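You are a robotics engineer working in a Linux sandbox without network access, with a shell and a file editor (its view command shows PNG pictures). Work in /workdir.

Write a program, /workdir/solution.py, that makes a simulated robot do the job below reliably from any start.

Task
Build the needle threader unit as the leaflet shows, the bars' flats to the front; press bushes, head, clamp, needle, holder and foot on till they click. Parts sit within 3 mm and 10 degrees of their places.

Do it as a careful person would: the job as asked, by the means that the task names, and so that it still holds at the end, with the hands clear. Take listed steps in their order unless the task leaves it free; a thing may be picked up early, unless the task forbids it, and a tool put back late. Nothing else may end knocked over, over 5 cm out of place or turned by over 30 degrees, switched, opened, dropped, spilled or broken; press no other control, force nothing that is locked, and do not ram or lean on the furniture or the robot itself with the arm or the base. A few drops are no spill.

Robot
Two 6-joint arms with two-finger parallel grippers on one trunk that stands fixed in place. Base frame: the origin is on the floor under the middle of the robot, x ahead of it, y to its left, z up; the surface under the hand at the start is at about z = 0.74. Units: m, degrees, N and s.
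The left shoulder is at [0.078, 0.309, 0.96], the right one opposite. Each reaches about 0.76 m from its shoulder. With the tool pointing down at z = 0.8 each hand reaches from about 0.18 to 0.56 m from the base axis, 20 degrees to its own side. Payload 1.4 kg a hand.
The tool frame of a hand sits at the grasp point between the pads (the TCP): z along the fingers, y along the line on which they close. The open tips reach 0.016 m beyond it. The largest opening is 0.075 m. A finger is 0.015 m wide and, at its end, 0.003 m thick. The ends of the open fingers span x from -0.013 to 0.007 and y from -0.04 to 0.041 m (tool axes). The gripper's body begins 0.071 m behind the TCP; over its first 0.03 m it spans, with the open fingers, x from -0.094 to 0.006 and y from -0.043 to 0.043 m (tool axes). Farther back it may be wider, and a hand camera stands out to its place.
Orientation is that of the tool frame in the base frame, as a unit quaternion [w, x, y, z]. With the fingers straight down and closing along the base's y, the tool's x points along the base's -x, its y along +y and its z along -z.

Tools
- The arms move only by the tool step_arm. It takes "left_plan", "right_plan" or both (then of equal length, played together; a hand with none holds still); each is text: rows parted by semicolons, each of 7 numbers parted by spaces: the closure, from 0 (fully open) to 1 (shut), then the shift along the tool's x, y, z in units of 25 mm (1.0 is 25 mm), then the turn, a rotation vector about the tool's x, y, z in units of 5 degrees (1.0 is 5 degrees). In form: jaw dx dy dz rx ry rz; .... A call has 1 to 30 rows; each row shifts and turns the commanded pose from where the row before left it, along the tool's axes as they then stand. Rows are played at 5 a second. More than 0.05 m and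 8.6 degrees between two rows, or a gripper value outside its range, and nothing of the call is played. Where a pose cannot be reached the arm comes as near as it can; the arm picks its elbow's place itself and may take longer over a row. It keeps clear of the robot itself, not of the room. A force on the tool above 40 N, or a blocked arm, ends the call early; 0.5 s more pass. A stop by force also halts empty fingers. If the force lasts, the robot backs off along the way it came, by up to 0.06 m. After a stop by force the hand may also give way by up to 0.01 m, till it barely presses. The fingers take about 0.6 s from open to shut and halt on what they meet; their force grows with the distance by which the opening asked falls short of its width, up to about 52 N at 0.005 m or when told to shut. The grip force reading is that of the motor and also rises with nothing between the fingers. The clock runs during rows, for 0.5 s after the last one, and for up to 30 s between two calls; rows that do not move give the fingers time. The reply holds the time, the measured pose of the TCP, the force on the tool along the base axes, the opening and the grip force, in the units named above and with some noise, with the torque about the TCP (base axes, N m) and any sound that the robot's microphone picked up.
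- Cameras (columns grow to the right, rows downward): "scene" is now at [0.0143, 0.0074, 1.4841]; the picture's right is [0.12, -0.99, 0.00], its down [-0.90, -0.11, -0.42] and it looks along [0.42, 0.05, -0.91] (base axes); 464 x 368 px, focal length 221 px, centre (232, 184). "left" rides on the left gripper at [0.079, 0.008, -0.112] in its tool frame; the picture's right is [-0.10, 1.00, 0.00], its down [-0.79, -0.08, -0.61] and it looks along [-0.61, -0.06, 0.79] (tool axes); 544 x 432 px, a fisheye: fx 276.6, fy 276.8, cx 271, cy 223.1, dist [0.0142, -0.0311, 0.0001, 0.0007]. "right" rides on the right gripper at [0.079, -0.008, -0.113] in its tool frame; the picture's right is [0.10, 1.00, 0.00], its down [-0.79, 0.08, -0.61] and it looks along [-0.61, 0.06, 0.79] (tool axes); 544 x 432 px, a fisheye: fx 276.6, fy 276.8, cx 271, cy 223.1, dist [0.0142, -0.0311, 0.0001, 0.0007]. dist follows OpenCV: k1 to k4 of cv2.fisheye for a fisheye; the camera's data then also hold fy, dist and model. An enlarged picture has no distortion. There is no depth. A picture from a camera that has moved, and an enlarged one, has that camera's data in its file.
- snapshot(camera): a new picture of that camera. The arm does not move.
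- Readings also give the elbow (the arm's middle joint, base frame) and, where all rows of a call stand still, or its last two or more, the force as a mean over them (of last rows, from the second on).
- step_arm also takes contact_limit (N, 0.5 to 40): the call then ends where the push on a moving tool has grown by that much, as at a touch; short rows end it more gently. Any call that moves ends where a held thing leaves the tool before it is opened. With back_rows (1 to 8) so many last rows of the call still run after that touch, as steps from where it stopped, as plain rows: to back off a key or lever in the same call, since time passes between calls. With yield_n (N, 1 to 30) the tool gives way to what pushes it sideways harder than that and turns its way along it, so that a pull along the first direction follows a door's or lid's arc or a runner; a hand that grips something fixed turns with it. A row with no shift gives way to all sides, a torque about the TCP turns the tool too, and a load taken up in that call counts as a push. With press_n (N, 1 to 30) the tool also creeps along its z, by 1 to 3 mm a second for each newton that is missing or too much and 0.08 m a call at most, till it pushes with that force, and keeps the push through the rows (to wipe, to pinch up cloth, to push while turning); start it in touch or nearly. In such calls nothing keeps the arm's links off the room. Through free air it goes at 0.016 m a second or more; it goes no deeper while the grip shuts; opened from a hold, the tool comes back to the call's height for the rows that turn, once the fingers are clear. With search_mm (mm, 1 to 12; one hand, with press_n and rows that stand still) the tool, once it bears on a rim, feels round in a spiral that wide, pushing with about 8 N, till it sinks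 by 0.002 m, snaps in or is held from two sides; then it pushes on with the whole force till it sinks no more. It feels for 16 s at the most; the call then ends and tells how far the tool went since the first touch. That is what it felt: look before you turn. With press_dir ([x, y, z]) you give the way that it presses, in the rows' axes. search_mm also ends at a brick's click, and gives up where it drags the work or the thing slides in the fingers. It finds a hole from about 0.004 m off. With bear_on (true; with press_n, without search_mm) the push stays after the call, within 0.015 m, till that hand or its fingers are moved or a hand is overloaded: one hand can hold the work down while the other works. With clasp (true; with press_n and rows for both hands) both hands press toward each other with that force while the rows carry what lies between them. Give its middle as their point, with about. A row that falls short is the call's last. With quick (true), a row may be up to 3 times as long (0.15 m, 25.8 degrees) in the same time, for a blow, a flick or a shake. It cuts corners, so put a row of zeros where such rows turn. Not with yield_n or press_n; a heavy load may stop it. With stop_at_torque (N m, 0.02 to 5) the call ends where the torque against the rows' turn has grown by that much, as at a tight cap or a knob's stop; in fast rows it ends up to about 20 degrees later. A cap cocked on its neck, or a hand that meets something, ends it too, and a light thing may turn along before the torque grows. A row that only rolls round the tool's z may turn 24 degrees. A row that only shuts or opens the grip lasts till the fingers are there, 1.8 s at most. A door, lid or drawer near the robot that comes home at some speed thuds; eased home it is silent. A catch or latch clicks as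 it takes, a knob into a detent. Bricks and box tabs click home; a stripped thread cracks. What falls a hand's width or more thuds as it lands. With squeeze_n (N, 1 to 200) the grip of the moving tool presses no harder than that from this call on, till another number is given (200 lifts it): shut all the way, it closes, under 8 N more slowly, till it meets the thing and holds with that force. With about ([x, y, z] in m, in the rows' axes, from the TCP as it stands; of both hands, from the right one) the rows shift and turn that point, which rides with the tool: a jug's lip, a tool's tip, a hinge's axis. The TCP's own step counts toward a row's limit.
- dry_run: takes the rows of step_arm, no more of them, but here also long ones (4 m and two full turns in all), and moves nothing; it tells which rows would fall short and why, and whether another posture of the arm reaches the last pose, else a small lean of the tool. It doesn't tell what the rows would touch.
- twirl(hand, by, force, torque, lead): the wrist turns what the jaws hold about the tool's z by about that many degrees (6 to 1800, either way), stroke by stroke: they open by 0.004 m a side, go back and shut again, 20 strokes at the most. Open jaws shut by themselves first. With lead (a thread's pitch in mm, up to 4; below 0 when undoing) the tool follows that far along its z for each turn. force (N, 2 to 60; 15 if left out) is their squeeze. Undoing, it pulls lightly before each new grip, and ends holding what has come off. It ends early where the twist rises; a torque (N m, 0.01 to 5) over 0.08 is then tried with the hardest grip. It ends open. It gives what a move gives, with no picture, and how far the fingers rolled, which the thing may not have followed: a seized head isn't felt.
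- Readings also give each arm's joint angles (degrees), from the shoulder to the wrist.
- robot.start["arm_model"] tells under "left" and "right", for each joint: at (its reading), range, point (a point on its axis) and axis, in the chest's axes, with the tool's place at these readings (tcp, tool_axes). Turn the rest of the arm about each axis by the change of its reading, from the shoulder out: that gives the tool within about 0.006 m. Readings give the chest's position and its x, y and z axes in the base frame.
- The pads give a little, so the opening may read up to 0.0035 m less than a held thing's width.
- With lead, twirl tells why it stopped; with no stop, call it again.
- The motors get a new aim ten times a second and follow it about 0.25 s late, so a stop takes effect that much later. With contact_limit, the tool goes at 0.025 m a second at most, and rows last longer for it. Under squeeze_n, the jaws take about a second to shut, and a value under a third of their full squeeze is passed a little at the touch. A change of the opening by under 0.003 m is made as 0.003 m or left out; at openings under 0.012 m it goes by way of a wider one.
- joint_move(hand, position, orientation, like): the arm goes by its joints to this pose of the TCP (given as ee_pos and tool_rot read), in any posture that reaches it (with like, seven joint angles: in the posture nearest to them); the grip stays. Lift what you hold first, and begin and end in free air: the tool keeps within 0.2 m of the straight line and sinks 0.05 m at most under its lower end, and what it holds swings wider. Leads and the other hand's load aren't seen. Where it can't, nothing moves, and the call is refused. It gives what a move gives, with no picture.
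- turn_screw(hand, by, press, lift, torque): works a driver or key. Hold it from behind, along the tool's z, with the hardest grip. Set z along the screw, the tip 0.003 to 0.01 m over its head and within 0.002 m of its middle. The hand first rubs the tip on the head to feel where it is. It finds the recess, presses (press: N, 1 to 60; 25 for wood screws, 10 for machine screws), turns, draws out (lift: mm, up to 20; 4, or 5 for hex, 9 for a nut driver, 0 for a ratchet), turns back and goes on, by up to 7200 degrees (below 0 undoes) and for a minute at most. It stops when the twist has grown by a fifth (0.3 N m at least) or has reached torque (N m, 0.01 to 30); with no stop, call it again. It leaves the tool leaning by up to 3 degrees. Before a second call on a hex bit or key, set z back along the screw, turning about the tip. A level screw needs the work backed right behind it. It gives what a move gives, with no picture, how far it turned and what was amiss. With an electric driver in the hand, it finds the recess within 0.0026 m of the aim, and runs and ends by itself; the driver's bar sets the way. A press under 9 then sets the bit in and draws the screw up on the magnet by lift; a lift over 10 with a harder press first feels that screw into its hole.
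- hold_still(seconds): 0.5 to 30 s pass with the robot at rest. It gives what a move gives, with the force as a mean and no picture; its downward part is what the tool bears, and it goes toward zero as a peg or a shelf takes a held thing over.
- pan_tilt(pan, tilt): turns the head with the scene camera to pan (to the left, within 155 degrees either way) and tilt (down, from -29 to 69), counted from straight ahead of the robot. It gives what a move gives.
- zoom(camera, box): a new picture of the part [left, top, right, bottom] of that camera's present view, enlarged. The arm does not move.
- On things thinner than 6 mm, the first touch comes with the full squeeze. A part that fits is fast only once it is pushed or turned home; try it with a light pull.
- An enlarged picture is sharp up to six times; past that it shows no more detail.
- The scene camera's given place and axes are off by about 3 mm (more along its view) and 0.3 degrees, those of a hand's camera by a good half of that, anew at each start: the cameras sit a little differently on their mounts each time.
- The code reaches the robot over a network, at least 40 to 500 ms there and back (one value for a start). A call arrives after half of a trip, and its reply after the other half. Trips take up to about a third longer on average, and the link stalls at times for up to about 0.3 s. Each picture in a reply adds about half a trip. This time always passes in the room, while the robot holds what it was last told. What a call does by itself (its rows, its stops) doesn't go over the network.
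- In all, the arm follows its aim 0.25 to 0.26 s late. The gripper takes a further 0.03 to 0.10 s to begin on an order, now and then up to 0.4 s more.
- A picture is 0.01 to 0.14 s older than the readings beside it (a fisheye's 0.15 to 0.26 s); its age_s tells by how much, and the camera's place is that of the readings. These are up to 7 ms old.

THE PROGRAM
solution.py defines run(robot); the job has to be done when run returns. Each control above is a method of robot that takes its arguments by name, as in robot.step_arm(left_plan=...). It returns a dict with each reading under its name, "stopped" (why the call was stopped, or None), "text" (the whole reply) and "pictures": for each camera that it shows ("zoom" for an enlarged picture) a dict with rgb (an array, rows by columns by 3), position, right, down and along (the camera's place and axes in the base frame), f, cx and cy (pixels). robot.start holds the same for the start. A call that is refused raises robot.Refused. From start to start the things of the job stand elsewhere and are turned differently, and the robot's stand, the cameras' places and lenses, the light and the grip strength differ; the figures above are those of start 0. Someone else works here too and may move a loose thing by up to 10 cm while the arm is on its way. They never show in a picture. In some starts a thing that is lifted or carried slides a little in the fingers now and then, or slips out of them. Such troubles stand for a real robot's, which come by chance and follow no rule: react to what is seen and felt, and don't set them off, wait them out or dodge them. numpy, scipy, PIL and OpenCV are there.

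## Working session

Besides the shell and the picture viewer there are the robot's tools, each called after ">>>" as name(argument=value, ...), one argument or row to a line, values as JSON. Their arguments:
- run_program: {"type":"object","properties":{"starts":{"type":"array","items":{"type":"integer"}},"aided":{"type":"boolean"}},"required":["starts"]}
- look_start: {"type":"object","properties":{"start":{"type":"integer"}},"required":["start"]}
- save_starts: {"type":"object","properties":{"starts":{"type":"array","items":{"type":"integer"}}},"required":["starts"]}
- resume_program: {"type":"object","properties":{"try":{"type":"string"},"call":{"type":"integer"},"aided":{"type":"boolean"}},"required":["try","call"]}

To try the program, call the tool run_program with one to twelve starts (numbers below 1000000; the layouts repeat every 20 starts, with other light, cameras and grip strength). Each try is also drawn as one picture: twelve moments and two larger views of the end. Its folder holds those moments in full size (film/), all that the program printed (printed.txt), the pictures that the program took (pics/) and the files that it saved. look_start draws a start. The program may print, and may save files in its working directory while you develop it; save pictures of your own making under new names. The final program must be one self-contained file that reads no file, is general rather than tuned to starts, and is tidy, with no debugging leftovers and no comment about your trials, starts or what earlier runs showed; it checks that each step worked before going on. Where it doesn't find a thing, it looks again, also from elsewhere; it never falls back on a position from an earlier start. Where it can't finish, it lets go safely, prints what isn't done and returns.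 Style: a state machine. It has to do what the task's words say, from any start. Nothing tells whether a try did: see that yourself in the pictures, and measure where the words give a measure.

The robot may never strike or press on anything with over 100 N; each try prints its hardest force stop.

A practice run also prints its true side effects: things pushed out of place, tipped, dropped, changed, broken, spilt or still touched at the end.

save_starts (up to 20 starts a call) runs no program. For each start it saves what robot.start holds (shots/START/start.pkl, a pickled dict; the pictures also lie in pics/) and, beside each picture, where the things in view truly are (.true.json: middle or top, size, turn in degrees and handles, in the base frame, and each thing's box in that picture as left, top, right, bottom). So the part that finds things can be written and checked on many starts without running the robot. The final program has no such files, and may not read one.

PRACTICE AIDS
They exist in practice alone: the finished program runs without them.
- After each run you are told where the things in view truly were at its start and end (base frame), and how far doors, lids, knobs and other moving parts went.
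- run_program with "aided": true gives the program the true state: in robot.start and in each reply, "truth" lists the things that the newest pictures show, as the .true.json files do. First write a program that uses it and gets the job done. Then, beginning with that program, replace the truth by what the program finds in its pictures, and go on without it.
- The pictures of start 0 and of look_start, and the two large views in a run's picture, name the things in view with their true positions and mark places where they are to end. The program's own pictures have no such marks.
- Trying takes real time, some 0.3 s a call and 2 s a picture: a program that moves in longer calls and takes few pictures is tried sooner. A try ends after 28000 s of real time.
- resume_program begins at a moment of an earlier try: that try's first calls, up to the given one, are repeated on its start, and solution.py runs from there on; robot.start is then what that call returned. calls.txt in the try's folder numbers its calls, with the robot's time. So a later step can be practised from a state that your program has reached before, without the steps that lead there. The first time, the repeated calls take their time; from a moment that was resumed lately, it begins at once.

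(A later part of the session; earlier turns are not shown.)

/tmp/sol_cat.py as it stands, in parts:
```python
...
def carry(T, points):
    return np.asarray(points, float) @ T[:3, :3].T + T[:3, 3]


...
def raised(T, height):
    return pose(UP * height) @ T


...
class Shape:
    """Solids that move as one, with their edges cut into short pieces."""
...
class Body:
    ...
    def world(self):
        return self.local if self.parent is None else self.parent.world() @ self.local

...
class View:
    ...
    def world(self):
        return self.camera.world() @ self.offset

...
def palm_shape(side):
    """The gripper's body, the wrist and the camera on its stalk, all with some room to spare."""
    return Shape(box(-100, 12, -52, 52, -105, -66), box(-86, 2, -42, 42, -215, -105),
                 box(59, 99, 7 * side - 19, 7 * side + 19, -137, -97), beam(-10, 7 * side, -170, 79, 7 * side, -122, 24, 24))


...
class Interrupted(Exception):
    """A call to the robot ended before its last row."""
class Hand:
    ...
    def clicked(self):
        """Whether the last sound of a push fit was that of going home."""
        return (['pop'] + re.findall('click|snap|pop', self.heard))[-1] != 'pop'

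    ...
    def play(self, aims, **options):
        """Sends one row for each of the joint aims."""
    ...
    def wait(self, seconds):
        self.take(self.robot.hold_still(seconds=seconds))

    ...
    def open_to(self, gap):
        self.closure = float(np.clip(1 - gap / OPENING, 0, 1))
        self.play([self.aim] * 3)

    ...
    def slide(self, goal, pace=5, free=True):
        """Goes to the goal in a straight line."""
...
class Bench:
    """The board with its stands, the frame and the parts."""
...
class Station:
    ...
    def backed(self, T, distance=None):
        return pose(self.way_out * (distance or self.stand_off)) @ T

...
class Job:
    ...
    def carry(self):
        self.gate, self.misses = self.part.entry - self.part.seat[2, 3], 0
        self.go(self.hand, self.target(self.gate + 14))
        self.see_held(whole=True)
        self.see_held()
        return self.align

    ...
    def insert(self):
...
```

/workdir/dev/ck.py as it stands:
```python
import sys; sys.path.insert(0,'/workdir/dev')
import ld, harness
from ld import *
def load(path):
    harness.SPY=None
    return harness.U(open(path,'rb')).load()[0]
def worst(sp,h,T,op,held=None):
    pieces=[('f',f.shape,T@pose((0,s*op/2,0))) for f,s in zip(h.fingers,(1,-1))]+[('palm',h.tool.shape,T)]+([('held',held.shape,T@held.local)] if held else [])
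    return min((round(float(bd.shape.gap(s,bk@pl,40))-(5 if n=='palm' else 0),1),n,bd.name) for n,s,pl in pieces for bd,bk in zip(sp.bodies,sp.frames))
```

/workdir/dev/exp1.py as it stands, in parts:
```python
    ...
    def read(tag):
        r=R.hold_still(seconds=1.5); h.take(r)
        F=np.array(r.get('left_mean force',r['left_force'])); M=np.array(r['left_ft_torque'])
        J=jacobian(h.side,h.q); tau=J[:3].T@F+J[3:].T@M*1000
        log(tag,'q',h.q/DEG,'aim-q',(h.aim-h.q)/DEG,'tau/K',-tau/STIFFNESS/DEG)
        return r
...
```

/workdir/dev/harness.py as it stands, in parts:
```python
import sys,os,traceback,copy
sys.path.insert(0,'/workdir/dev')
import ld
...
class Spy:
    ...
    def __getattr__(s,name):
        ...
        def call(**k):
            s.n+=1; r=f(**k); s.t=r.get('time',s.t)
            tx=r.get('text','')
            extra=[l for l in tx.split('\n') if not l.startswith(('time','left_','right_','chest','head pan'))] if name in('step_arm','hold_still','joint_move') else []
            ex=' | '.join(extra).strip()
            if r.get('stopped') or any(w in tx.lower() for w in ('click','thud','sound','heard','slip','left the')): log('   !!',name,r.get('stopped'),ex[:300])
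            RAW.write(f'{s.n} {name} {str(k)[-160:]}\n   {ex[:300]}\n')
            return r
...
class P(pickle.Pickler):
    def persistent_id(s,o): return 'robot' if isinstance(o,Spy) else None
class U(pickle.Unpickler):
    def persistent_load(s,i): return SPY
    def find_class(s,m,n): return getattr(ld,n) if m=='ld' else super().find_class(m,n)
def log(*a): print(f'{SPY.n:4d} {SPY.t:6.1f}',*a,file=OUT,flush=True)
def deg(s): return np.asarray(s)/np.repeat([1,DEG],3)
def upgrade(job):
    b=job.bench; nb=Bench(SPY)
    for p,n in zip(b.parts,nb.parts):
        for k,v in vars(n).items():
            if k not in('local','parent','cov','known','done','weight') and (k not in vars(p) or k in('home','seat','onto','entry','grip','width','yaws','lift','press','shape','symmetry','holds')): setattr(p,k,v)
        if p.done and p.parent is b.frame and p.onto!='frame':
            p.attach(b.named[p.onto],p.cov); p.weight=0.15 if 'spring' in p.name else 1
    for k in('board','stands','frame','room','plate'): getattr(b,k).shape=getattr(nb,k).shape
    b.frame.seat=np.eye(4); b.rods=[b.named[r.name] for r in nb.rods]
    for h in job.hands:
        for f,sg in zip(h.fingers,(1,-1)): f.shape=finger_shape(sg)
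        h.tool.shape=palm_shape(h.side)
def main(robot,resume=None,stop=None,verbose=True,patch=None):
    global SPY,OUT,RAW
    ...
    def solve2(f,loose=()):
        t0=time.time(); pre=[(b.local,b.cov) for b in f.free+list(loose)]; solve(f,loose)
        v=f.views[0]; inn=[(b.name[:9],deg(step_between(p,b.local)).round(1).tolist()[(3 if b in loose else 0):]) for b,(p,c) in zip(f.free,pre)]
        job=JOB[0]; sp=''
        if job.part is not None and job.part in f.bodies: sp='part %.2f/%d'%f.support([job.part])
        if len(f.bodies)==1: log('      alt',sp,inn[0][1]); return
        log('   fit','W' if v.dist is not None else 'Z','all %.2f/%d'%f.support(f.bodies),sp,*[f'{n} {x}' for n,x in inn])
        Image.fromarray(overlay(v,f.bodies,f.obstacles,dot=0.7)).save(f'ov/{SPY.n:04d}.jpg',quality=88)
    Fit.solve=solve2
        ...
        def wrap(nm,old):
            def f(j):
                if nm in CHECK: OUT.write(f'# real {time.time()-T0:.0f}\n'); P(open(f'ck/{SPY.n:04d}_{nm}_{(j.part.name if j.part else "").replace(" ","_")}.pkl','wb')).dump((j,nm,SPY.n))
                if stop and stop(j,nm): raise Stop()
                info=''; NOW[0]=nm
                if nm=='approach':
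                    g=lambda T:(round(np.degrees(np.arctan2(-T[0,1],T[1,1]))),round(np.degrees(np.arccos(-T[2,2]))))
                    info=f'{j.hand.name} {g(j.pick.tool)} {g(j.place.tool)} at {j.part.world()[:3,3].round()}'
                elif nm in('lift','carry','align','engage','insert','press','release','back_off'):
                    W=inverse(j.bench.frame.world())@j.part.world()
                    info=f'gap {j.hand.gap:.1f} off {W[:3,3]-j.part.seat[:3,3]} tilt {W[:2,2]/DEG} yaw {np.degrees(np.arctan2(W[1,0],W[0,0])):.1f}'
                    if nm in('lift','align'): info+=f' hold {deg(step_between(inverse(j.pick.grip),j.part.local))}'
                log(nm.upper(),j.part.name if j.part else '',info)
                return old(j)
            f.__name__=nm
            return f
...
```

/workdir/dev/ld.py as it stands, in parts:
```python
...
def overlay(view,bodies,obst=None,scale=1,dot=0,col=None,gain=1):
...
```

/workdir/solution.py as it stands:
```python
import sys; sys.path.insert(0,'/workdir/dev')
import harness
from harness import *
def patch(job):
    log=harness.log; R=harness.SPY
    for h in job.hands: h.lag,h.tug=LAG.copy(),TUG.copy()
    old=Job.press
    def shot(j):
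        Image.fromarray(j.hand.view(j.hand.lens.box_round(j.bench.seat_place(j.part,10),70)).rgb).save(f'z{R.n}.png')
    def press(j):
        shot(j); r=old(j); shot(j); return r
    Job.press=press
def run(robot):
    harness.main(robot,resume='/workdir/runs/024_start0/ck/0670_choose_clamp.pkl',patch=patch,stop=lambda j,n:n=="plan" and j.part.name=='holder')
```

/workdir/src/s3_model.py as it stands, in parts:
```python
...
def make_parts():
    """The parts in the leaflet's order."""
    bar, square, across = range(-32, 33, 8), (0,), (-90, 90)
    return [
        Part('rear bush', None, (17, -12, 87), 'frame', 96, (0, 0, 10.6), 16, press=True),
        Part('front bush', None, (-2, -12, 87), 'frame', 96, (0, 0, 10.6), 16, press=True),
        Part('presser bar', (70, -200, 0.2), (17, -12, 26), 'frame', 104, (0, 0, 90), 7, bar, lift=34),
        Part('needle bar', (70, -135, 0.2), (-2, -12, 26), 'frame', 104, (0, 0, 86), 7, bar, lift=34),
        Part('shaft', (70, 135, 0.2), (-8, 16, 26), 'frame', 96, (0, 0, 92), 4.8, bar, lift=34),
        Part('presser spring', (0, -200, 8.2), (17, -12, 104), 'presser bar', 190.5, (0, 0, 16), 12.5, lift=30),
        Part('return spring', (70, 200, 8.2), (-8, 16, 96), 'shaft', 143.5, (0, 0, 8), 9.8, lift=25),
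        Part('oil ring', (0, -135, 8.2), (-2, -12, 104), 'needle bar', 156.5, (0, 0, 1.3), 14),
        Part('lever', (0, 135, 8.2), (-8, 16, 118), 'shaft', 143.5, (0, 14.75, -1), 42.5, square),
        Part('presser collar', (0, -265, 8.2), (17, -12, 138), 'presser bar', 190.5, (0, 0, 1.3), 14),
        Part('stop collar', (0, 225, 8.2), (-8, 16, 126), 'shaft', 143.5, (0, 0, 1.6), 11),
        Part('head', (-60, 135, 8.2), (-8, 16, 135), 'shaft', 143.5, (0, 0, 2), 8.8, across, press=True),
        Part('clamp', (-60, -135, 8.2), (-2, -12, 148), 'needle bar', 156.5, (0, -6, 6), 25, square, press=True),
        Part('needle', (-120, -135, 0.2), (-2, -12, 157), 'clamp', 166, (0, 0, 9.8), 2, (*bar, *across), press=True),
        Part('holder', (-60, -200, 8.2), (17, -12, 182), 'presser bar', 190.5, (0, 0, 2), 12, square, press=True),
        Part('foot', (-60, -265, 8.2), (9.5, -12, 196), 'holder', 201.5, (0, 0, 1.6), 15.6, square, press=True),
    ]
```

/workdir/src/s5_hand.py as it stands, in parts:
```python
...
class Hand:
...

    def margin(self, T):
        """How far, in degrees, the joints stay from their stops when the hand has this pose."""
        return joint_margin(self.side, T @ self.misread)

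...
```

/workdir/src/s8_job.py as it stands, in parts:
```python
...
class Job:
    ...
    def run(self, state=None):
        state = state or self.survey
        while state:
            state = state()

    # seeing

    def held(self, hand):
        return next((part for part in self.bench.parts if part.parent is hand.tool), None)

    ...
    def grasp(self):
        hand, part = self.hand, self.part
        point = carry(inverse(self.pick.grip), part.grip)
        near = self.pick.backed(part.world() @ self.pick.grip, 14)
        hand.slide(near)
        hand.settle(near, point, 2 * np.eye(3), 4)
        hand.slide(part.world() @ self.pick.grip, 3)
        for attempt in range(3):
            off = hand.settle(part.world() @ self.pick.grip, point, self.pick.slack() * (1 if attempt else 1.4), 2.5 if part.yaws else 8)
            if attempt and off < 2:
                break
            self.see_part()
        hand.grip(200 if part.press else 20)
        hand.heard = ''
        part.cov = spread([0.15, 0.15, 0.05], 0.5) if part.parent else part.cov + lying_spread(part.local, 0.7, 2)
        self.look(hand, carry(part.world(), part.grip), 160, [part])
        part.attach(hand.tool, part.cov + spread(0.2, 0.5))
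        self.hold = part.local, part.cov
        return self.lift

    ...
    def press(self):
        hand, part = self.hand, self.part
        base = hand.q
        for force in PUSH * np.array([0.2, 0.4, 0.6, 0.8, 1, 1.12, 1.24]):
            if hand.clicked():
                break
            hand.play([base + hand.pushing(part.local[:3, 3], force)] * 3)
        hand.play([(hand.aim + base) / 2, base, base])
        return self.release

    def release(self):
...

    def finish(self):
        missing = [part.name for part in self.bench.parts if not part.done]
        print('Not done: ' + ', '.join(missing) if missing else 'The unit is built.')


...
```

View /tmp/a.png

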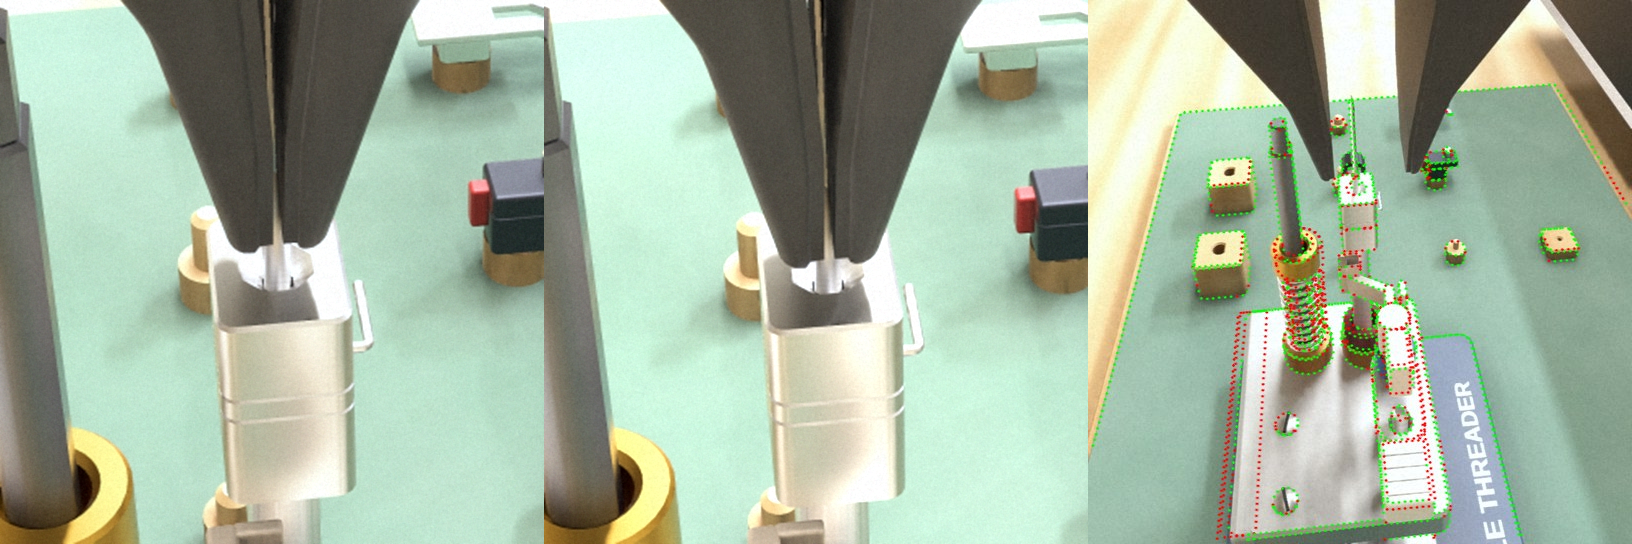

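```bash
cd /workdir; cat > dev/ed.py <<'E'
def sub(f,a,b):
    f=f if '/' in f else __import__('glob').glob(f'/workdir/src/{f}*.py')[0]
    s=open(f).read(); assert s.count(a)==1,(f,s.count(a),a); open(f,'w').write(s.replace(a,b))
E
python3 - <<'E'
import sys; sys.path.insert(0,'/workdir/dev')
from ed import sub
sub('s3',"(-2, -12, 157), 'clamp'","(-2, -12, 158.3), 'clamp'")
sub('s8','''        while state:
            state = state()
''','''        while state:
            try:
                state = state()
            except (Interrupted, self.robot.Refused) as trouble:
                print(f'{state.__name__} was cut short: {trouble}')
                state = self.recover if state != self.recover else self.finish
''')
sub('s8','''        hand.play([(hand.aim + base) / 2, base, base])
        return self.release
''','''        hand.play([(hand.aim + base) / 2, base, base])
        return self.release if hand.clicked() else self.back_off
''')
sub('s8','''        hand.heard = ''
''','''        hand.heard = ''
        if not hand.holds(part.width):
            raise Interrupted(f'the fingers closed to {hand.gap:.1f} mm')
''')
sub('s8','''    def finish(self):
''','''    def recover(self):
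        hand, part = self.hand, self.part
        self.tries += 1
        hand.wait(0.5)
        if self.tries > 4:
            return self.finish
        if part.parent is hand.tool and hand.holds(part.width):
            hand.slide(raised(hand.tool.local, 25), 4, free=False)
            return self.carry
        if part.parent is hand.tool:
            part.parent, part.known = None, False
        hand.open_to(self.pick.opening)
        hand.slide(self.pick.backed(hand.tool.local))
        return self.plan if part.known else self.search

    def finish(self):
''')
sub('s5','''    def margin(self, T):''','''    def holds(self, width):
        return max(width - 3.5, 0.2) < self.gap < width + 1.5

    def margin(self, T):''')
D='/workdir/dev/harness.py'
sub(D,"            tx=r.get('text','')\n","            tx=r.get('text','')\n            if r.get('truth'): s.truth=r['truth']\n")
sub(D,"        Image.fromarray(overlay(v,f.bodies","        truth(job)\n        Image.fromarray(overlay(v,f.bodies")
sub(D,"def upgrade(job):",'''NAMES={'shaft':'threader shaft','lever':'threader lever','rear bush':'bronze bush','front bush':'bronze bush','head':'threader head','clamp':'needle clamp','needle':'machine needle','holder':'foot holder','foot':'zigzag foot','frame':'head frame'}
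SAID={}
def truth(job):
    T=SPY.truth; SPY.truth={}
    if isinstance(T,dict): T=[t for v in T.values() for t in (v if isinstance(v,list) else [v])]
    for p in job.bench.parts+[job.bench.frame]:
        c=[t for t in T if t['name']==NAMES.get(p.name,p.name)]
        if not c or not getattr(p,'known',True): continue
        W=p.world(); m=carry(W,(p.shape.bounds[0]+p.shape.bounds[1])/2)
        t=min(c,key=lambda t:np.linalg.norm(np.array(t['centre'])*1000-m)); e=np.array(t['centre'])*1000-m
        far=np.linalg.norm(e)>3.5 and len(c)>=1+('bush' in p.name) and np.linalg.norm(e-SAID.get(p.name,0))>2
        if far: SAID[p.name]=e
        if p is job.part or far: log('      MOVED' if far else '      true',p.name,e.round(1),'yaw %.0f/%.0f tilt %s/%.0f'%(t['yaw']+90,np.degrees(np.arctan2(W[1,0],W[0,0])),t.get('tilt'),np.degrees(np.arccos(min(W[2,2],1)))),np.array(t['centre'])*1000 if far else '')
def upgrade(job):''')
sub(D,"                log(nm.upper(),j.part.name if j.part else '',info)\n                return old(j)","                log(nm.upper(),j.part.name if j.part else '',info)\n                try: return old(j)\n                except (Interrupted,SPY.Refused) as e: log('   TROUBLE',e); raise")
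E
cat > dev/full.py <<'E'
import sys; sys.path.insert(0,'/workdir/dev')
import harness
def run(robot):
    harness.main(robot)
E
cp dev/full.py solution.py; python3 -c "
import sys; sys.path.insert(0,'dev'); import harness"; grep -n "truth" runs/00[3-9]*/solution.py runs/01[0-2]*/solution.py | head -5; df -h /workdir | tail -1; du -sh runs/022_start0
```

```text
runs/004_start0/solution.py:9:    print(robot.start.get('truth'))
runs/004_start0/solution.py:26:    r=robot.snapshot(camera='right'); print(r.keys(), r.get('truth'))
runs/007_start0/solution.py:8:        r=robot.snapshot(camera=A.side); c=r['pictures'][A.side]; log.append(('snap',c,r.get('truth')))
runs/007_start0/solution.py:11:            r=robot.zoom(camera=A.side,box=[x,y,x+w,y+w]); log.append(('zoom',r['pictures']['zoom'],r.get('truth')))
/dev/vda        252G  4.4G   77G   6% /
719M	runs/022_start0
```

```bash
cd /workdir; head -c 500 runs/004_start0/printed.txt; echo; du -sh runs/022_start0/*; du -sh runs
```

```text
['Refused', '_answer', '_n', 'start']
[{'name': 'threader shaft', 'centre': [0.42, 0.14, 0.812], 'size': [0.005, 0.004, 0.118], 'yaw': -90.0, 'tilt': 0, 'foot_top_z': [0.753, 0.87]}, {'name': 'needle bar', 'centre': [0.421, -0.13, 0.818], 'size': [0.007, 0.006, 0.13], 'yaw': -90.0, 'tilt': 0, 'foot_top_z': [0.753, 0.883]}, {'name': 'presser bar', 'centre': [0.421, -0.195, 0.835], 'size': [0.007, 0.006, 0.164], 'yaw': -90.0, 'tilt': 0, 'foot_top_z': [0.753, 0.917]}, {'name': 'oil ring', 'centre':
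16K	runs/022_start0/calls.txt
76K	runs/022_start0/cat.py
580M	runs/022_start0/ck
2.1M	runs/022_start0/film
1.2M	runs/022_start0/film.png
84K	runs/022_start0/log.txt
17M	runs/022_start0/ov
119M	runs/022_start0/pics
352K	runs/022_start0/plays.pkl
4.0K	runs/022_start0/printed.txt
116K	runs/022_start0/raw.txt
4.0K	runs/022_start0/solution.py
2.7G	runs
```

```bash
cd /workdir; python3 - <<'E'
import sys; sys.path.insert(0,'/workdir/dev')
from ed import sub
D='/workdir/dev/harness.py'
sub(D,"return 'robot' if isinstance(o,Spy) else None","return 'robot' if isinstance(o,Spy) else 'none' if isinstance(o,Shape) or (isinstance(o,np.ndarray) and o.size>100000) else None")
sub(D,"def persistent_load(s,i): return SPY","def persistent_load(s,i): return SPY if i=='robot' else None")
sub(D,"        h.tool.shape=palm_shape(h.side)\n","        h.tool.shape=palm_shape(h.side); h.screens[2].shape=Shape(h.tool.shape.solids[0])\n")
sub(D,"b=job.bench; nb=Bench(SPY)","b=job.bench; nb=Bench(SPY)\n    for k,v in vars(Job(SPY) if SPY else job).items(): vars(job).setdefault(k,v)")
sub('/workdir/dev/ck.py',"    return harness.U(open(path,'rb')).load()[0]","    j=harness.U(open(path,'rb')).load()[0]; harness.upgrade(j); return j")
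E
rm -rf runs/01[6-9]*/ck runs/02[0-3]*/ck; du -sh runs
```

```text
1.5G	runs
```

>>> run_program(
  starts=[100,101,102,103,104,105,107,109,110,111],
  aided=true,
)

```text
start 100: the program ran to its end; ended at 125 s after 88 calls; force stops 0; side effects: none; picture: runs/028_start100/film.png
truly, at the start (base frame, m): threader shaft middle [0.42, 0.14, 0.812], turned -90.0 degrees; needle bar middle [0.421, -0.13, 0.818], turned -90.0 degrees; presser bar middle [0.421, -0.195, 0.835], turned -90.0 degrees; oil ring middle [0.35, -0.13, 0.764], turned -90.0 degrees; presser spring middle [0.35, -0.195, 0.778], turned -90.0 degrees; presser collar middle [0.35, -0.26, 0.765], turned -90.0 degrees; return spring middle [0.42, 0.205, 0.772], turned -90.0 degrees; threader lever middle [0.35, 0.155, 0.766], turned -90.0 degrees; stop collar middle [0.35, 0.23, 0.765], turned -90.0 degrees; bronze bush middle [0.452, -0.088, 0.761], turned 123.0 degrees; bronze bush middle [0.453, 0.095, 0.761], turned -6.0 degrees; threader head middle [0.294, 0.136, 0.767], turned -90.0 degrees; needle clamp middle [0.29, -0.136, 0.77], turned -90.0 degrees; machine needle middle [0.23, -0.13, 0.772], turned -90.0 degrees; foot holder middle [0.288, -0.195, 0.771], turned -90.0 degrees; zigzag foot middle [0.285, -0.26, 0.765], turned -90.0 degrees
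truly, at the end (base frame, m): threader shaft middle [0.42, 0.14, 0.812], turned -90.0 degrees; needle bar middle [0.421, -0.13, 0.818], turned -90.0 degrees; presser bar middle [0.421, -0.195, 0.835], turned -90.0 degrees; oil ring middle [0.35, -0.13, 0.764], turned -90.0 degrees; presser spring middle [0.35, -0.195, 0.778], turned -90.0 degrees; presser collar middle [0.35, -0.26, 0.765], turned -90.0 degrees; return spring middle [0.42, 0.205, 0.772], turned -90.0 degrees; threader lever middle [0.35, 0.155, 0.766], turned -90.0 degrees; stop collar middle [0.35, 0.23, 0.765], turned -90.0 degrees; bronze bush middle [0.367, -0.007, 0.849], turned 138.0 degrees; bronze bush middle [0.453, 0.095, 0.761], turned -6.0 degrees; threader head middle [0.294, 0.136, 0.767], turned -90.0 degrees; needle clamp middle [0.29, -0.136, 0.77], turned -90.0 degrees; machine needle middle [0.23, -0.13, 0.772], turned -90.0 degrees; foot holder middle [0.288, -0.195, 0.771], turned -90.0 degrees; zigzag foot middle [0.285, -0.26, 0.765], turned -90.0 degrees
pressed) for yaw in part.yaws or range(-180, 180, 15)]
                      ~~~~~~~^^^^^^^^^^^^^^^^^^^^^^^^^^^^^^^^^^^^^^^^^^^^^^^^^^^^^^^^^^
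  File "/tmp/sol_cat.py", line 1183, in __init__
    strain = -PUSH * jacobian(hand.side, q)[2] / STIFFNESS * pressed
                     ~~~~~~~~^^^^^^^^^^^^^^
  File "/tmp/sol_cat.py", line 95, in jacobian
    points, axes, tool = joint_frames(side, q)
                         ~~~~~~~~~~~~^^^^^^^^^
  File "/tmp/sol_cat.py", line 75, in joint_frames
    swing = about(2, q[0])
                     ~^^^
TypeError: 'NoneType' object is not subscriptable

start 101: the program ran to its end; ended at 1396 s after 864 calls; force stops 0; side effects: tu foot is still touched; picture: runs/028_start101/film.png
truly, at the start (base frame, m): threader shaft middle [0.47, 0.24, 0.812], turned -90.0 degrees; needle bar middle [0.471, -0.03, 0.818], turned -90.0 degrees; presser bar middle [0.471, -0.095, 0.835], turned -90.0 degrees; oil ring middle [0.4, -0.03, 0.764], turned -90.0 degrees; presser spring middle [0.4, -0.095, 0.778], turned -90.0 degrees; presser collar middle [0.4, -0.16, 0.765], turned -90.0 degrees; return spring middle [0.47, 0.305, 0.772], turned -90.0 degrees; threader lever middle [0.4, 0.255, 0.766], turned -90.0 degrees; stop collar middle [0.4, 0.33, 0.765], turned -90.0 degrees; bronze bush middle [0.474, 0.376, 0.761], turned 26.0 degrees; bronze bush middle [0.496, 0.277, 0.761], turned 84.0 degrees; threader head middle [0.344, 0.236, 0.767], turned -90.0 degrees; needle clamp middle [0.34, -0.036, 0.77], turned -90.0 degrees; foot holder middle [0.338, -0.095, 0.771], turned -90.0 degrees; zigzag foot middle [0.335, -0.16, 0.765], turned -90.0 degrees; head frame middle [0.4, 0.105, 0.818], turned -90.0 degrees
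truly, at the end (base frame, m): threader shaft middle [0.392, 0.121, 0.838], turned -91.0 degrees; needle bar middle [0.399, 0.093, 0.844], turned -88.0 degrees; presser bar middle [0.418, 0.093, 0.861], turned -90.0 degrees; oil ring middle [0.398, 0.093, 0.86], turned -42.0 degrees; presser spring middle [0.417, 0.093, 0.874], turned -60.0 degrees; presser collar middle [0.417, 0.093, 0.895], turned -89.0 degrees; return spring middle [0.392, 0.121, 0.86], turned 179.0 degrees; threader lever middle [0.392, 0.136, 0.876], turned -92.0 degrees; stop collar middle [0.392, 0.122, 0.883], turned -156.0 degrees; bronze bush middle [0.398, 0.093, 0.848], turned -5.0 degrees; bronze bush middle [0.417, 0.093, 0.849], turned 22.0 degrees; threader head middle [0.397, 0.118, 0.893], turned -89.0 degrees; needle clamp middle [0.398, 0.086, 0.91], turned -90.0 degrees; machine needle middle [0.398, 0.093, 0.931], turned -92.0 degrees; foot holder middle [0.415, 0.092, 0.944], turned -89.0 degrees; zigzag foot middle [0.403, 0.092, 0.954], turned -90.0 degrees
Not done: foot

start 102: the program ran to its end; ended at 418 s after 306 calls; force stops 0; side effects: none; picture: runs/028_start102/film.png
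truly, at the start (base frame, m): threader shaft middle [0.52, 0.19, 0.812], turned -90.0 degrees; needle bar middle [0.521, -0.08, 0.818], turned -90.0 degrees; presser bar middle [0.521, -0.145, 0.835], turned -90.0 degrees; oil ring middle [0.45, -0.08, 0.764], turned -90.0 degrees; presser spring middle [0.45, -0.145, 0.778], turned -90.0 degrees; presser collar middle [0.45, -0.21, 0.765], turned -90.0 degrees; threader lever middle [0.45, 0.205, 0.766], turned -90.0 degrees; stop collar middle [0.45, 0.28, 0.765], turned -90.0 degrees; bronze bush middle [0.379, 0.267, 0.761], turned -52.0 degrees; threader head middle [0.394, 0.186, 0.767], turned -90.0 degrees; needle clamp middle [0.39, -0.086, 0.77], turned -90.0 degrees; foot holder middle [0.388, -0.145, 0.771], turned -90.0 degrees; zigzag foot middle [0.385, -0.21, 0.765], turned -90.0 degrees
truly, at the end (base frame, m): threader shaft middle [0.52, 0.19, 0.812], turned -90.0 degrees; needle bar middle [0.521, -0.08, 0.818], turned -90.0 degrees; presser bar middle [0.521, -0.145, 0.835], turned -90.0 degrees; oil ring middle [0.45, -0.08, 0.764], turned -90.0 degrees; presser spring middle [0.45, -0.145, 0.778], turned -90.0 degrees; presser collar middle [0.45, -0.21, 0.765], turned -90.0 degrees; return spring middle [0.52, 0.255, 0.772], turned -90.0 degrees; threader lever middle [0.45, 0.205, 0.766], turned -90.0 degrees; stop collar middle [0.45, 0.28, 0.765], turned -90.0 degrees; bronze bush middle [0.574, 0.284, 0.761], turned 59.0 degrees; bronze bush middle [0.467, 0.043, 0.849], turned -81.0 degrees; threader head middle [0.394, 0.186, 0.767], turned -90.0 degrees; needle clamp middle [0.39, -0.086, 0.77], turned -90.0 degrees; foot holder middle [0.388, -0.145, 0.771], turned -90.0 degrees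; zigzag foot middle [0.385, -0.21, 0.765], turned -90.0 degrees
press was cut short: stopped in row 3 (left hand): the arm was blocked (hand on something outside); the commanded pose is now the measured one
press was cut short: stopped in row 3 (left hand): the arm was blocked (hand on something outside); the commanded pose is now the measured one
press was cut short: stopped in row 3 (left hand): the arm was blocked (hand on something outside); the commanded pose is now the measured one
press was cut short: stopped in row 3 (left hand): the arm was blocked (hand on something outside); the commanded pose is now the measured one
pressed) for yaw in part.yaws or range(-180, 180, 15)]
                      ~~~~~~~^^^^^^^^^^^^^^^^^^^^^^^^^^^^^^^^^^^^^^^^^^^^^^^^^^^^^^^^^^
  File "/tmp/sol_cat.py", line 1183, in __init__
    strain = -PUSH * jacobian(hand.side, q)[2] / STIFFNESS * pressed
                     ~~~~~~~~^^^^^^^^^^^^^^
  File "/tmp/sol_cat.py", line 95, in jacobian
    points, axes, tool = joint_frames(side, q)
                         ~~~~~~~~~~~~^^^^^^^^^
  File "/tmp/sol_cat.py", line 75, in joint_frames
    swing = about(2, q[0])
                     ~^^^
TypeError: 'NoneType' object is not subscriptable

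start 103: the program ran to its end; ended at 299 s after 211 calls; force stops 0; side effects: tu bush1 is still touched; picture: runs/028_start103/film.png
truly, at the start (base frame, m): threader shaft middle [0.42, 0.09, 0.812], turned -90.0 degrees; needle bar middle [0.421, -0.18, 0.818], turned -90.0 degrees; presser bar middle [0.421, -0.245, 0.835], turned -90.0 degrees; oil ring middle [0.35, -0.18, 0.764], turned -90.0 degrees; presser spring middle [0.35, -0.245, 0.778], turned -90.0 degrees; presser collar middle [0.35, -0.31, 0.765], turned -90.0 degrees; return spring middle [0.42, 0.155, 0.772], turned -90.0 degrees; threader lever middle [0.35, 0.105, 0.766], turned -90.0 degrees; stop collar middle [0.35, 0.18, 0.765], turned -90.0 degrees; bronze bush middle [0.418, 0.056, 0.761], turned -30.0 degrees; bronze bush middle [0.458, 0.168, 0.761], turned -81.0 degrees; threader head middle [0.294, 0.086, 0.767], turned -90.0 degrees; needle clamp middle [0.29, -0.186, 0.77], turned -90.0 degrees; machine needle middle [0.23, -0.18, 0.772], turned -90.0 degrees; foot holder middle [0.288, -0.245, 0.771], turned -90.0 degrees; zigzag foot middle [0.285, -0.31, 0.765], turned -90.0 degrees
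truly, at the end (base frame, m): threader shaft middle [0.42, 0.09, 0.812], turned -90.0 degrees; needle bar middle [0.421, -0.18, 0.818], turned -90.0 degrees; presser bar middle [0.421, -0.245, 0.835], turned -90.0 degrees; oil ring middle [0.35, -0.18, 0.764], turned -90.0 degrees; presser spring middle [0.35, -0.245, 0.778], turned -90.0 degrees; presser collar middle [0.35, -0.31, 0.765], turned -90.0 degrees; return spring middle [0.42, 0.155, 0.772], turned -90.0 degrees; threader lever middle [0.35, 0.105, 0.766], turned -90.0 degrees; stop collar middle [0.35, 0.18, 0.765], turned -90.0 degrees; bronze bush middle [0.369, -0.056, 0.858], turned 53.0 degrees; threader head middle [0.294, 0.086, 0.767], turned -90.0 degrees; needle clamp middle [0.29, -0.186, 0.77], turned -90.0 degrees; machine needle middle [0.23, -0.18, 0.772], turned -90.0 degrees; foot holder middle [0.288, -0.245, 0.771], turned -90.0 degrees; zigzag foot middle [0.285, -0.31, 0.765], turned -90.0 degrees; head frame middle [0.35, -0.045, 0.818], turned -90.0 degrees
Not done: rear bush, front bush, presser bar, needle bar, shaft, presser spring, return spring, oil ring, lever, presser collar, stop collar, head, clamp, needle, holder, foot

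start 104: the program ran to its end; ended at 1362 s after 875 calls; force stops 0; side effects: none; picture: runs/028_start104/film.png
truly, at the start (base frame, m): threader shaft middle [0.57, 0.24, 0.812], turned -90.0 degrees; needle bar middle [0.571, -0.03, 0.818], turned -90.0 degrees; presser bar middle [0.571, -0.095, 0.835], turned -90.0 degrees; oil ring middle [0.5, -0.03, 0.764], turned -90.0 degrees; presser spring middle [0.5, -0.095, 0.778], turned -90.0 degrees; presser collar middle [0.5, -0.16, 0.765], turned -90.0 degrees; threader lever middle [0.5, 0.255, 0.766], turned -90.0 degrees; stop collar middle [0.5, 0.33, 0.765], turned -90.0 degrees; bronze bush middle [0.55, 0.357, 0.761], turned -161.0 degrees; bronze bush middle [0.403, 0.009, 0.761], turned -150.0 degrees; threader head middle [0.444, 0.236, 0.767], turned -90.0 degrees; needle clamp middle [0.44, -0.036, 0.77], turned -90.0 degrees; foot holder middle [0.438, -0.095, 0.771], turned -90.0 degrees; zigzag foot middle [0.435, -0.16, 0.765], turned -90.0 degrees
truly, at the end (base frame, m): threader shaft middle [0.48, 0.127, 0.838], turned -93.0 degrees; needle bar middle [0.485, 0.099, 0.844], turned -93.0 degrees; presser bar middle [0.504, 0.098, 0.861], turned -91.0 degrees; oil ring middle [0.484, 0.099, 0.861], turned -49.0 degrees; presser spring middle [0.504, 0.098, 0.874], turned -62.0 degrees; presser collar middle [0.504, 0.098, 0.895], turned -84.0 degrees; return spring middle [0.479, 0.127, 0.86], turned 178.0 degrees; threader lever middle [0.48, 0.142, 0.876], turned -92.0 degrees; stop collar middle [0.479, 0.127, 0.883], turned -137.0 degrees; bronze bush middle [0.484, 0.099, 0.849], turned -177.0 degrees; bronze bush middle [0.503, 0.098, 0.849],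 turned -124.0 degrees; threader head middle [0.484, 0.123, 0.893], turned -93.0 degrees; needle clamp middle [0.484, 0.092, 0.91], turned -92.0 degrees; machine needle middle [0.361, -0.018, 0.772], turned -93.0 degrees; foot holder middle [0.417, -0.086, 0.771], turned -92.0 degrees; zigzag foot middle [0.41, -0.151, 0.765], turned -92.0 degrees
grasp was cut short: the fingers closed to 0.0 mm
grasp was cut short: the fingers closed to 0.0 mm
Not done: needle, holder, foot

start 105: the program ran to its end; ended at 333 s after 212 calls; force stops 0; side effects: tu bush1 is still touched; picture: runs/028_start105/film.png
truly, at the start (base frame, m): threader shaft middle [0.47, 0.14, 0.812], turned -90.0 degrees; needle bar middle [0.471, -0.13, 0.818], turned -90.0 degrees; presser bar middle [0.471, -0.195, 0.835], turned -90.0 degrees; oil ring middle [0.4, -0.13, 0.764], turned -90.0 degrees; presser spring middle [0.4, -0.195, 0.778], turned -90.0 degrees; presser collar middle [0.4, -0.26, 0.765], turned -90.0 degrees; return spring middle [0.47, 0.205, 0.772], turned -90.0 degrees; threader lever middle [0.4, 0.155, 0.766], turned -90.0 degrees; stop collar middle [0.4, 0.23, 0.765], turned -90.0 degrees; bronze bush middle [0.231, 0.145, 0.761], turned -23.0 degrees; bronze bush middle [0.523, 0.094, 0.761], turned 126.0 degrees; threader head middle [0.345, 0.136, 0.767], turned -90.0 degrees; needle clamp middle [0.34, -0.136, 0.77], turned -90.0 degrees; foot holder middle [0.338, -0.195, 0.771], turned -90.0 degrees; zigzag foot middle [0.335, -0.26, 0.765], turned -90.0 degrees; head frame middle [0.4, 0.005, 0.818], turned -90.0 degrees
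truly, at the end (base frame, m): threader shaft middle [0.47, 0.14, 0.812], turned -90.0 degrees; needle bar middle [0.471, -0.13, 0.818], turned -90.0 degrees; presser bar middle [0.471, -0.195, 0.835], turned -90.0 degrees; oil ring middle [0.4, -0.13, 0.764], turned -90.0 degrees; presser spring middle [0.4, -0.195, 0.778], turned -90.0 degrees; presser collar middle [0.4, -0.26, 0.765], turned -90.0 degrees; return spring middle [0.47, 0.205, 0.772], turned -90.0 degrees; threader lever middle [0.4, 0.155, 0.766], turned -90.0 degrees; bronze bush middle [0.417, -0.007, 0.849], turned 26.0 degrees; bronze bush middle [0.523, 0.094, 0.761], turned 126.0 degrees; threader head middle [0.344, 0.136, 0.767], turned -90.0 degrees; needle clamp middle [0.34, -0.136, 0.77], turned -90.0 degrees; machine needle middle [0.28, -0.13, 0.772], turned -90.0 degrees; foot holder middle [0.338, -0.195, 0.771], turned -90.0 degrees; zigzag foot middle [0.335, -0.26, 0.765], turned -90.0 degrees; head frame middle [0.4, 0.005, 0.818], turned -90.0 degrees
Not done: rear bush, front bush, presser bar, needle bar, shaft, presser spring, return spring, oil ring, lever, presser collar, stop collar, head, clamp, needle, holder, foot

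start 107: the program ran to its end; ended at 369 s after 259 calls; force stops 0; side effects: tu frame is still touched; tu bush2 is still touched; picture: runs/028_start107/film.png
truly, at the start (base frame, m): threader shaft middle [0.52, 0.14, 0.812], turned -90.0 degrees; needle bar middle [0.521, -0.13, 0.818], turned -90.0 degrees; presser bar middle [0.521, -0.195, 0.835], turned -90.0 degrees; oil ring middle [0.45, -0.13, 0.764], turned -90.0 degrees; presser spring middle [0.45, -0.195, 0.778], turned -90.0 degrees; presser collar middle [0.45, -0.26, 0.765], turned -90.0 degrees; return spring middle [0.52, 0.205, 0.772], turned -90.0 degrees; threader lever middle [0.45, 0.155, 0.766], turned -90.0 degrees; stop collar middle [0.45, 0.23, 0.765], turned -90.0 degrees; bronze bush middle [0.306, 0.222, 0.761], turned -97.0 degrees; bronze bush middle [0.289, 0.058, 0.761], turned 149.0 degrees; threader head middle [0.394, 0.136, 0.767], turned -90.0 degrees; needle clamp middle [0.39, -0.136, 0.77], turned -90.0 degrees; foot holder middle [0.388, -0.195, 0.771], turned -90.0 degrees; zigzag foot middle [0.385, -0.26, 0.765], turned -90.0 degrees; head frame middle [0.45, 0.005, 0.818], turned -90.0 degrees
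truly, at the end (base frame, m): threader shaft middle [0.52, 0.14, 0.812], turned -90.0 degrees; needle bar middle [0.521, -0.13, 0.818], turned -90.0 degrees; presser bar middle [0.521, -0.195, 0.835], turned -90.0 degrees; oil ring middle [0.45, -0.13, 0.764], turned -90.0 degrees; presser spring middle [0.45, -0.195, 0.778], turned -90.0 degrees; presser collar middle [0.45, -0.26, 0.765], turned -90.0 degrees; return spring middle [0.52, 0.205, 0.772], turned -90.0 degrees; threader lever middle [0.45, 0.155, 0.766], turned -90.0 degrees; stop collar middle [0.45, 0.23, 0.765], turned -90.0 degrees; bronze bush middle [0.467, -0.007, 0.849], turned 159.0 degrees; threader head middle [0.394, 0.136, 0.767], turned -90.0 degrees; needle clamp middle [0.39, -0.136, 0.77], turned -90.0 degrees; machine needle middle [0.33, -0.13, 0.772], turned -90.0 degrees; foot holder middle [0.388, -0.195, 0.771], turned -90.0 degrees; zigzag foot middle [0.385, -0.26, 0.765], turned -90.0 degrees; head frame middle [0.45, 0.005, 0.818], turned -90.0 degrees
press was cut short: stopped in row 3 (left hand): the arm was blocked (hand on something outside); the commanded pose is now the measured one
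press was cut short: stopped in row 3 (left hand): the arm was blocked (hand on something outside); the commanded pose is now the measured one
press was cut short: stopped in row 3 (left hand): the arm was blocked (hand on something outside); the commanded pose is now the measured one
press was cut short: stopped in row 3 (left hand): the arm was blocked (hand on something outside); the commanded pose is now the measured one
press was cut short: stopped in row 3 (left hand): the arm was blocked (hand on something outside); the commanded pose is now the measured one
Not done: rear bush, front bush, presser bar, needle bar, shaft, presser spring, return spring, oil ring, lever, presser collar, stop collar, head, clamp, needle, holder, foot

start 109: the program ran to its end; ended at 269 s after 170 calls; force stops 0; side effects: tu bush1 is still touched; picture: runs/028_start109/film.png
truly, at the start (base frame, m): threader shaft middle [0.42, 0.09, 0.812], turned -90.0 degrees; needle bar middle [0.421, -0.18, 0.818], turned -90.0 degrees; presser bar middle [0.421, -0.245, 0.835], turned -90.0 degrees; oil ring middle [0.35, -0.18, 0.764], turned -90.0 degrees; presser spring middle [0.35, -0.245, 0.778], turned -90.0 degrees; presser collar middle [0.35, -0.31, 0.765], turned -90.0 degrees; return spring middle [0.42, 0.155, 0.772], turned -90.0 degrees; threader lever middle [0.35, 0.105, 0.766], turned -90.0 degrees; stop collar middle [0.35, 0.18, 0.765], turned -90.0 degrees; bronze bush middle [0.237, -0.256, 0.761], turned 116.0 degrees; bronze bush middle [0.267, 0.009, 0.761], turned -131.0 degrees; threader head middle [0.294, 0.086, 0.767], turned -90.0 degrees; needle clamp middle [0.29, -0.186, 0.77], turned -90.0 degrees; foot holder middle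 [0.288, -0.245, 0.771], turned -90.0 degrees; zigzag foot middle [0.285, -0.31, 0.765], turned -90.0 degrees; head frame middle [0.35, -0.045, 0.818], turned -90.0 degrees
truly, at the end (base frame, m): threader shaft middle [0.42, 0.09, 0.812], turned -90.0 degrees; needle bar middle [0.421, -0.18, 0.818], turned -90.0 degrees; presser bar middle [0.421, -0.245, 0.835], turned -90.0 degrees; oil ring middle [0.35, -0.18, 0.764], turned -90.0 degrees; presser spring middle [0.35, -0.245, 0.778], turned -90.0 degrees; presser collar middle [0.35, -0.31, 0.765], turned -90.0 degrees; return spring middle [0.42, 0.155, 0.772], turned -90.0 degrees; threader lever middle [0.35, 0.105, 0.766], turned -90.0 degrees; stop collar middle [0.35, 0.18, 0.765], turned -90.0 degrees; bronze bush middle [0.367, -0.057, 0.849], turned 83.0 degrees; bronze bush middle [0.267, 0.009, 0.761], turned -131.0 degrees; threader head middle [0.294, 0.086, 0.767], turned -90.0 degrees; needle clamp middle [0.29, -0.186, 0.77], turned -90.0 degrees; machine needle middle [0.23, -0.18, 0.772], turned -90.0 degrees; foot holder middle [0.288, -0.245, 0.771], turned -90.0 degrees; zigzag foot middle [0.285, -0.31, 0.765], turned -90.0 degrees
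Not done: rear bush, front bush, presser bar, needle bar, shaft, presser spring, return spring, oil ring, lever, presser collar, stop collar, head, clamp, needle, holder, foot

start 110: the program ran to its end; ended at 1728 s after 1025 calls; force stops 0; side effects: tu foot is still touched; picture: runs/028_start110/film.png
truly, at the start (base frame, m): threader shaft middle [0.52, 0.24, 0.812], turned -90.0 degrees; needle bar middle [0.521, -0.03, 0.818], turned -90.0 degrees; presser bar middle [0.521, -0.095, 0.835], turned -90.0 degrees; oil ring middle [0.45, -0.03, 0.764], turned -90.0 degrees; presser spring middle [0.45, -0.095, 0.778], turned -90.0 degrees; presser collar middle [0.45, -0.16, 0.765], turned -90.0 degrees; return spring middle [0.52, 0.305, 0.772], turned -90.0 degrees; threader lever middle [0.45, 0.255, 0.766], turned -90.0 degrees; stop collar middle [0.45, 0.33, 0.765], turned -90.0 degrees; bronze bush middle [0.313, 0.177, 0.761], turned -65.0 degrees; bronze bush middle [0.295, 0.333, 0.761], turned 6.0 degrees; threader head middle [0.394, 0.236, 0.767], turned -90.0 degrees; needle clamp middle [0.39, -0.036, 0.77], turned -90.0 degrees; foot holder middle [0.388, -0.095, 0.771], turned -90.0 degrees; zigzag foot middle [0.385, -0.16, 0.765], turned -90.0 degrees; head frame middle [0.45, 0.105, 0.818], turned -90.0 degrees
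truly, at the end (base frame, m): threader shaft middle [0.442, 0.121, 0.838], turned -91.0 degrees; needle bar middle [0.448, 0.093, 0.844], turned -89.0 degrees; presser bar middle [0.467, 0.093, 0.861], turned -89.0 degrees; oil ring middle [0.448, 0.094, 0.861], turned -104.0 degrees; presser spring middle [0.466, 0.093, 0.874], turned -44.0 degrees; presser collar middle [0.466, 0.093, 0.895], turned -74.0 degrees; return spring middle [0.441, 0.121, 0.86], turned 179.0 degrees; threader lever middle [0.442, 0.136, 0.876], turned -92.0 degrees; stop collar middle [0.441, 0.122, 0.883], turned -148.0 degrees; bronze bush middle [0.467, 0.093, 0.849], turned -62.0 degrees; bronze bush middle [0.448, 0.093, 0.849], turned -4.0 degrees; threader head middle [0.446, 0.118, 0.893], turned -88.0 degrees; needle clamp middle [0.448, 0.087, 0.91], turned -90.0 degrees; machine needle middle [0.448, 0.093, 0.931], turned -93.0 degrees; foot holder middle [0.464, 0.093, 0.944], turned -89.0 degrees; zigzag foot middle [0.453, 0.093, 0.954], turned -89.0 degrees
Not done: foot

start 111: the program ran to its end; ended at 285 s after 181 calls; force stops 0; side effects: tu frame is still touched; tu bush2 is still touched; picture: runs/028_start111/film.png
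truly, at the start (base frame, m): threader shaft middle [0.42, 0.29, 0.812], turned -90.0 degrees; needle bar middle [0.421, 0.02, 0.818], turned -90.0 degrees; presser bar middle [0.421, -0.045, 0.835], turned -90.0 degrees; oil ring middle [0.35, 0.02, 0.764], turned -90.0 degrees; presser spring middle [0.35, -0.045, 0.778], turned -90.0 degrees; presser collar middle [0.35, -0.11, 0.765], turned -90.0 degrees; return spring middle [0.42, 0.355, 0.772], turned -90.0 degrees; threader lever middle [0.35, 0.305, 0.766], turned -90.0 degrees; stop collar middle [0.35, 0.38, 0.765], turned -90.0 degrees; bronze bush middle [0.386, 0.278, 0.761], turned 62.0 degrees; bronze bush middle [0.231, 0.145, 0.761], turned -18.0 degrees; threader head middle [0.295, 0.286, 0.767], turned -90.0 degrees; needle clamp middle [0.29, 0.014, 0.77], turned -90.0 degrees; foot holder middle [0.288, -0.045, 0.771], turned -90.0 degrees; zigzag foot middle [0.285, -0.11, 0.765], turned -90.0 degrees; head frame middle [0.35, 0.155, 0.818], turned -90.0 degrees
truly, at the end (base frame, m): threader shaft middle [0.42, 0.29, 0.812], turned -90.0 degrees; needle bar middle [0.421, 0.02, 0.818], turned -90.0 degrees; presser bar middle [0.421, -0.045, 0.835], turned -90.0 degrees; oil ring middle [0.35, 0.02, 0.764], turned -90.0 degrees; presser spring middle [0.35, -0.045, 0.778], turned -90.0 degrees; presser collar middle [0.35, -0.11, 0.765], turned -90.0 degrees; return spring middle [0.42, 0.355, 0.772], turned -90.0 degrees; threader lever middle [0.35, 0.305, 0.766], turned -90.0 degrees; stop collar middle [0.35, 0.38, 0.765], turned -90.0 degrees; bronze bush middle [0.386, 0.278, 0.761], turned 62.0 degrees; bronze bush middle [0.367, 0.143, 0.849], turned 29.0 degrees; threader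 head middle [0.294, 0.286, 0.767], turned -90.0 degrees; needle clamp middle [0.29, 0.014, 0.77], turned -90.0 degrees; machine needle middle [0.23, 0.02, 0.772], turned -90.0 degrees; foot holder middle [0.288, -0.045, 0.771], turned -90.0 degrees; zigzag foot middle [0.285, -0.11, 0.765], turned -90.0 degrees
Not done: rear bush, front bush, presser bar, needle bar, shaft, presser spring, return spring, oil ring, lever, presser collar, stop collar, head, clamp, needle, holder, foot
```

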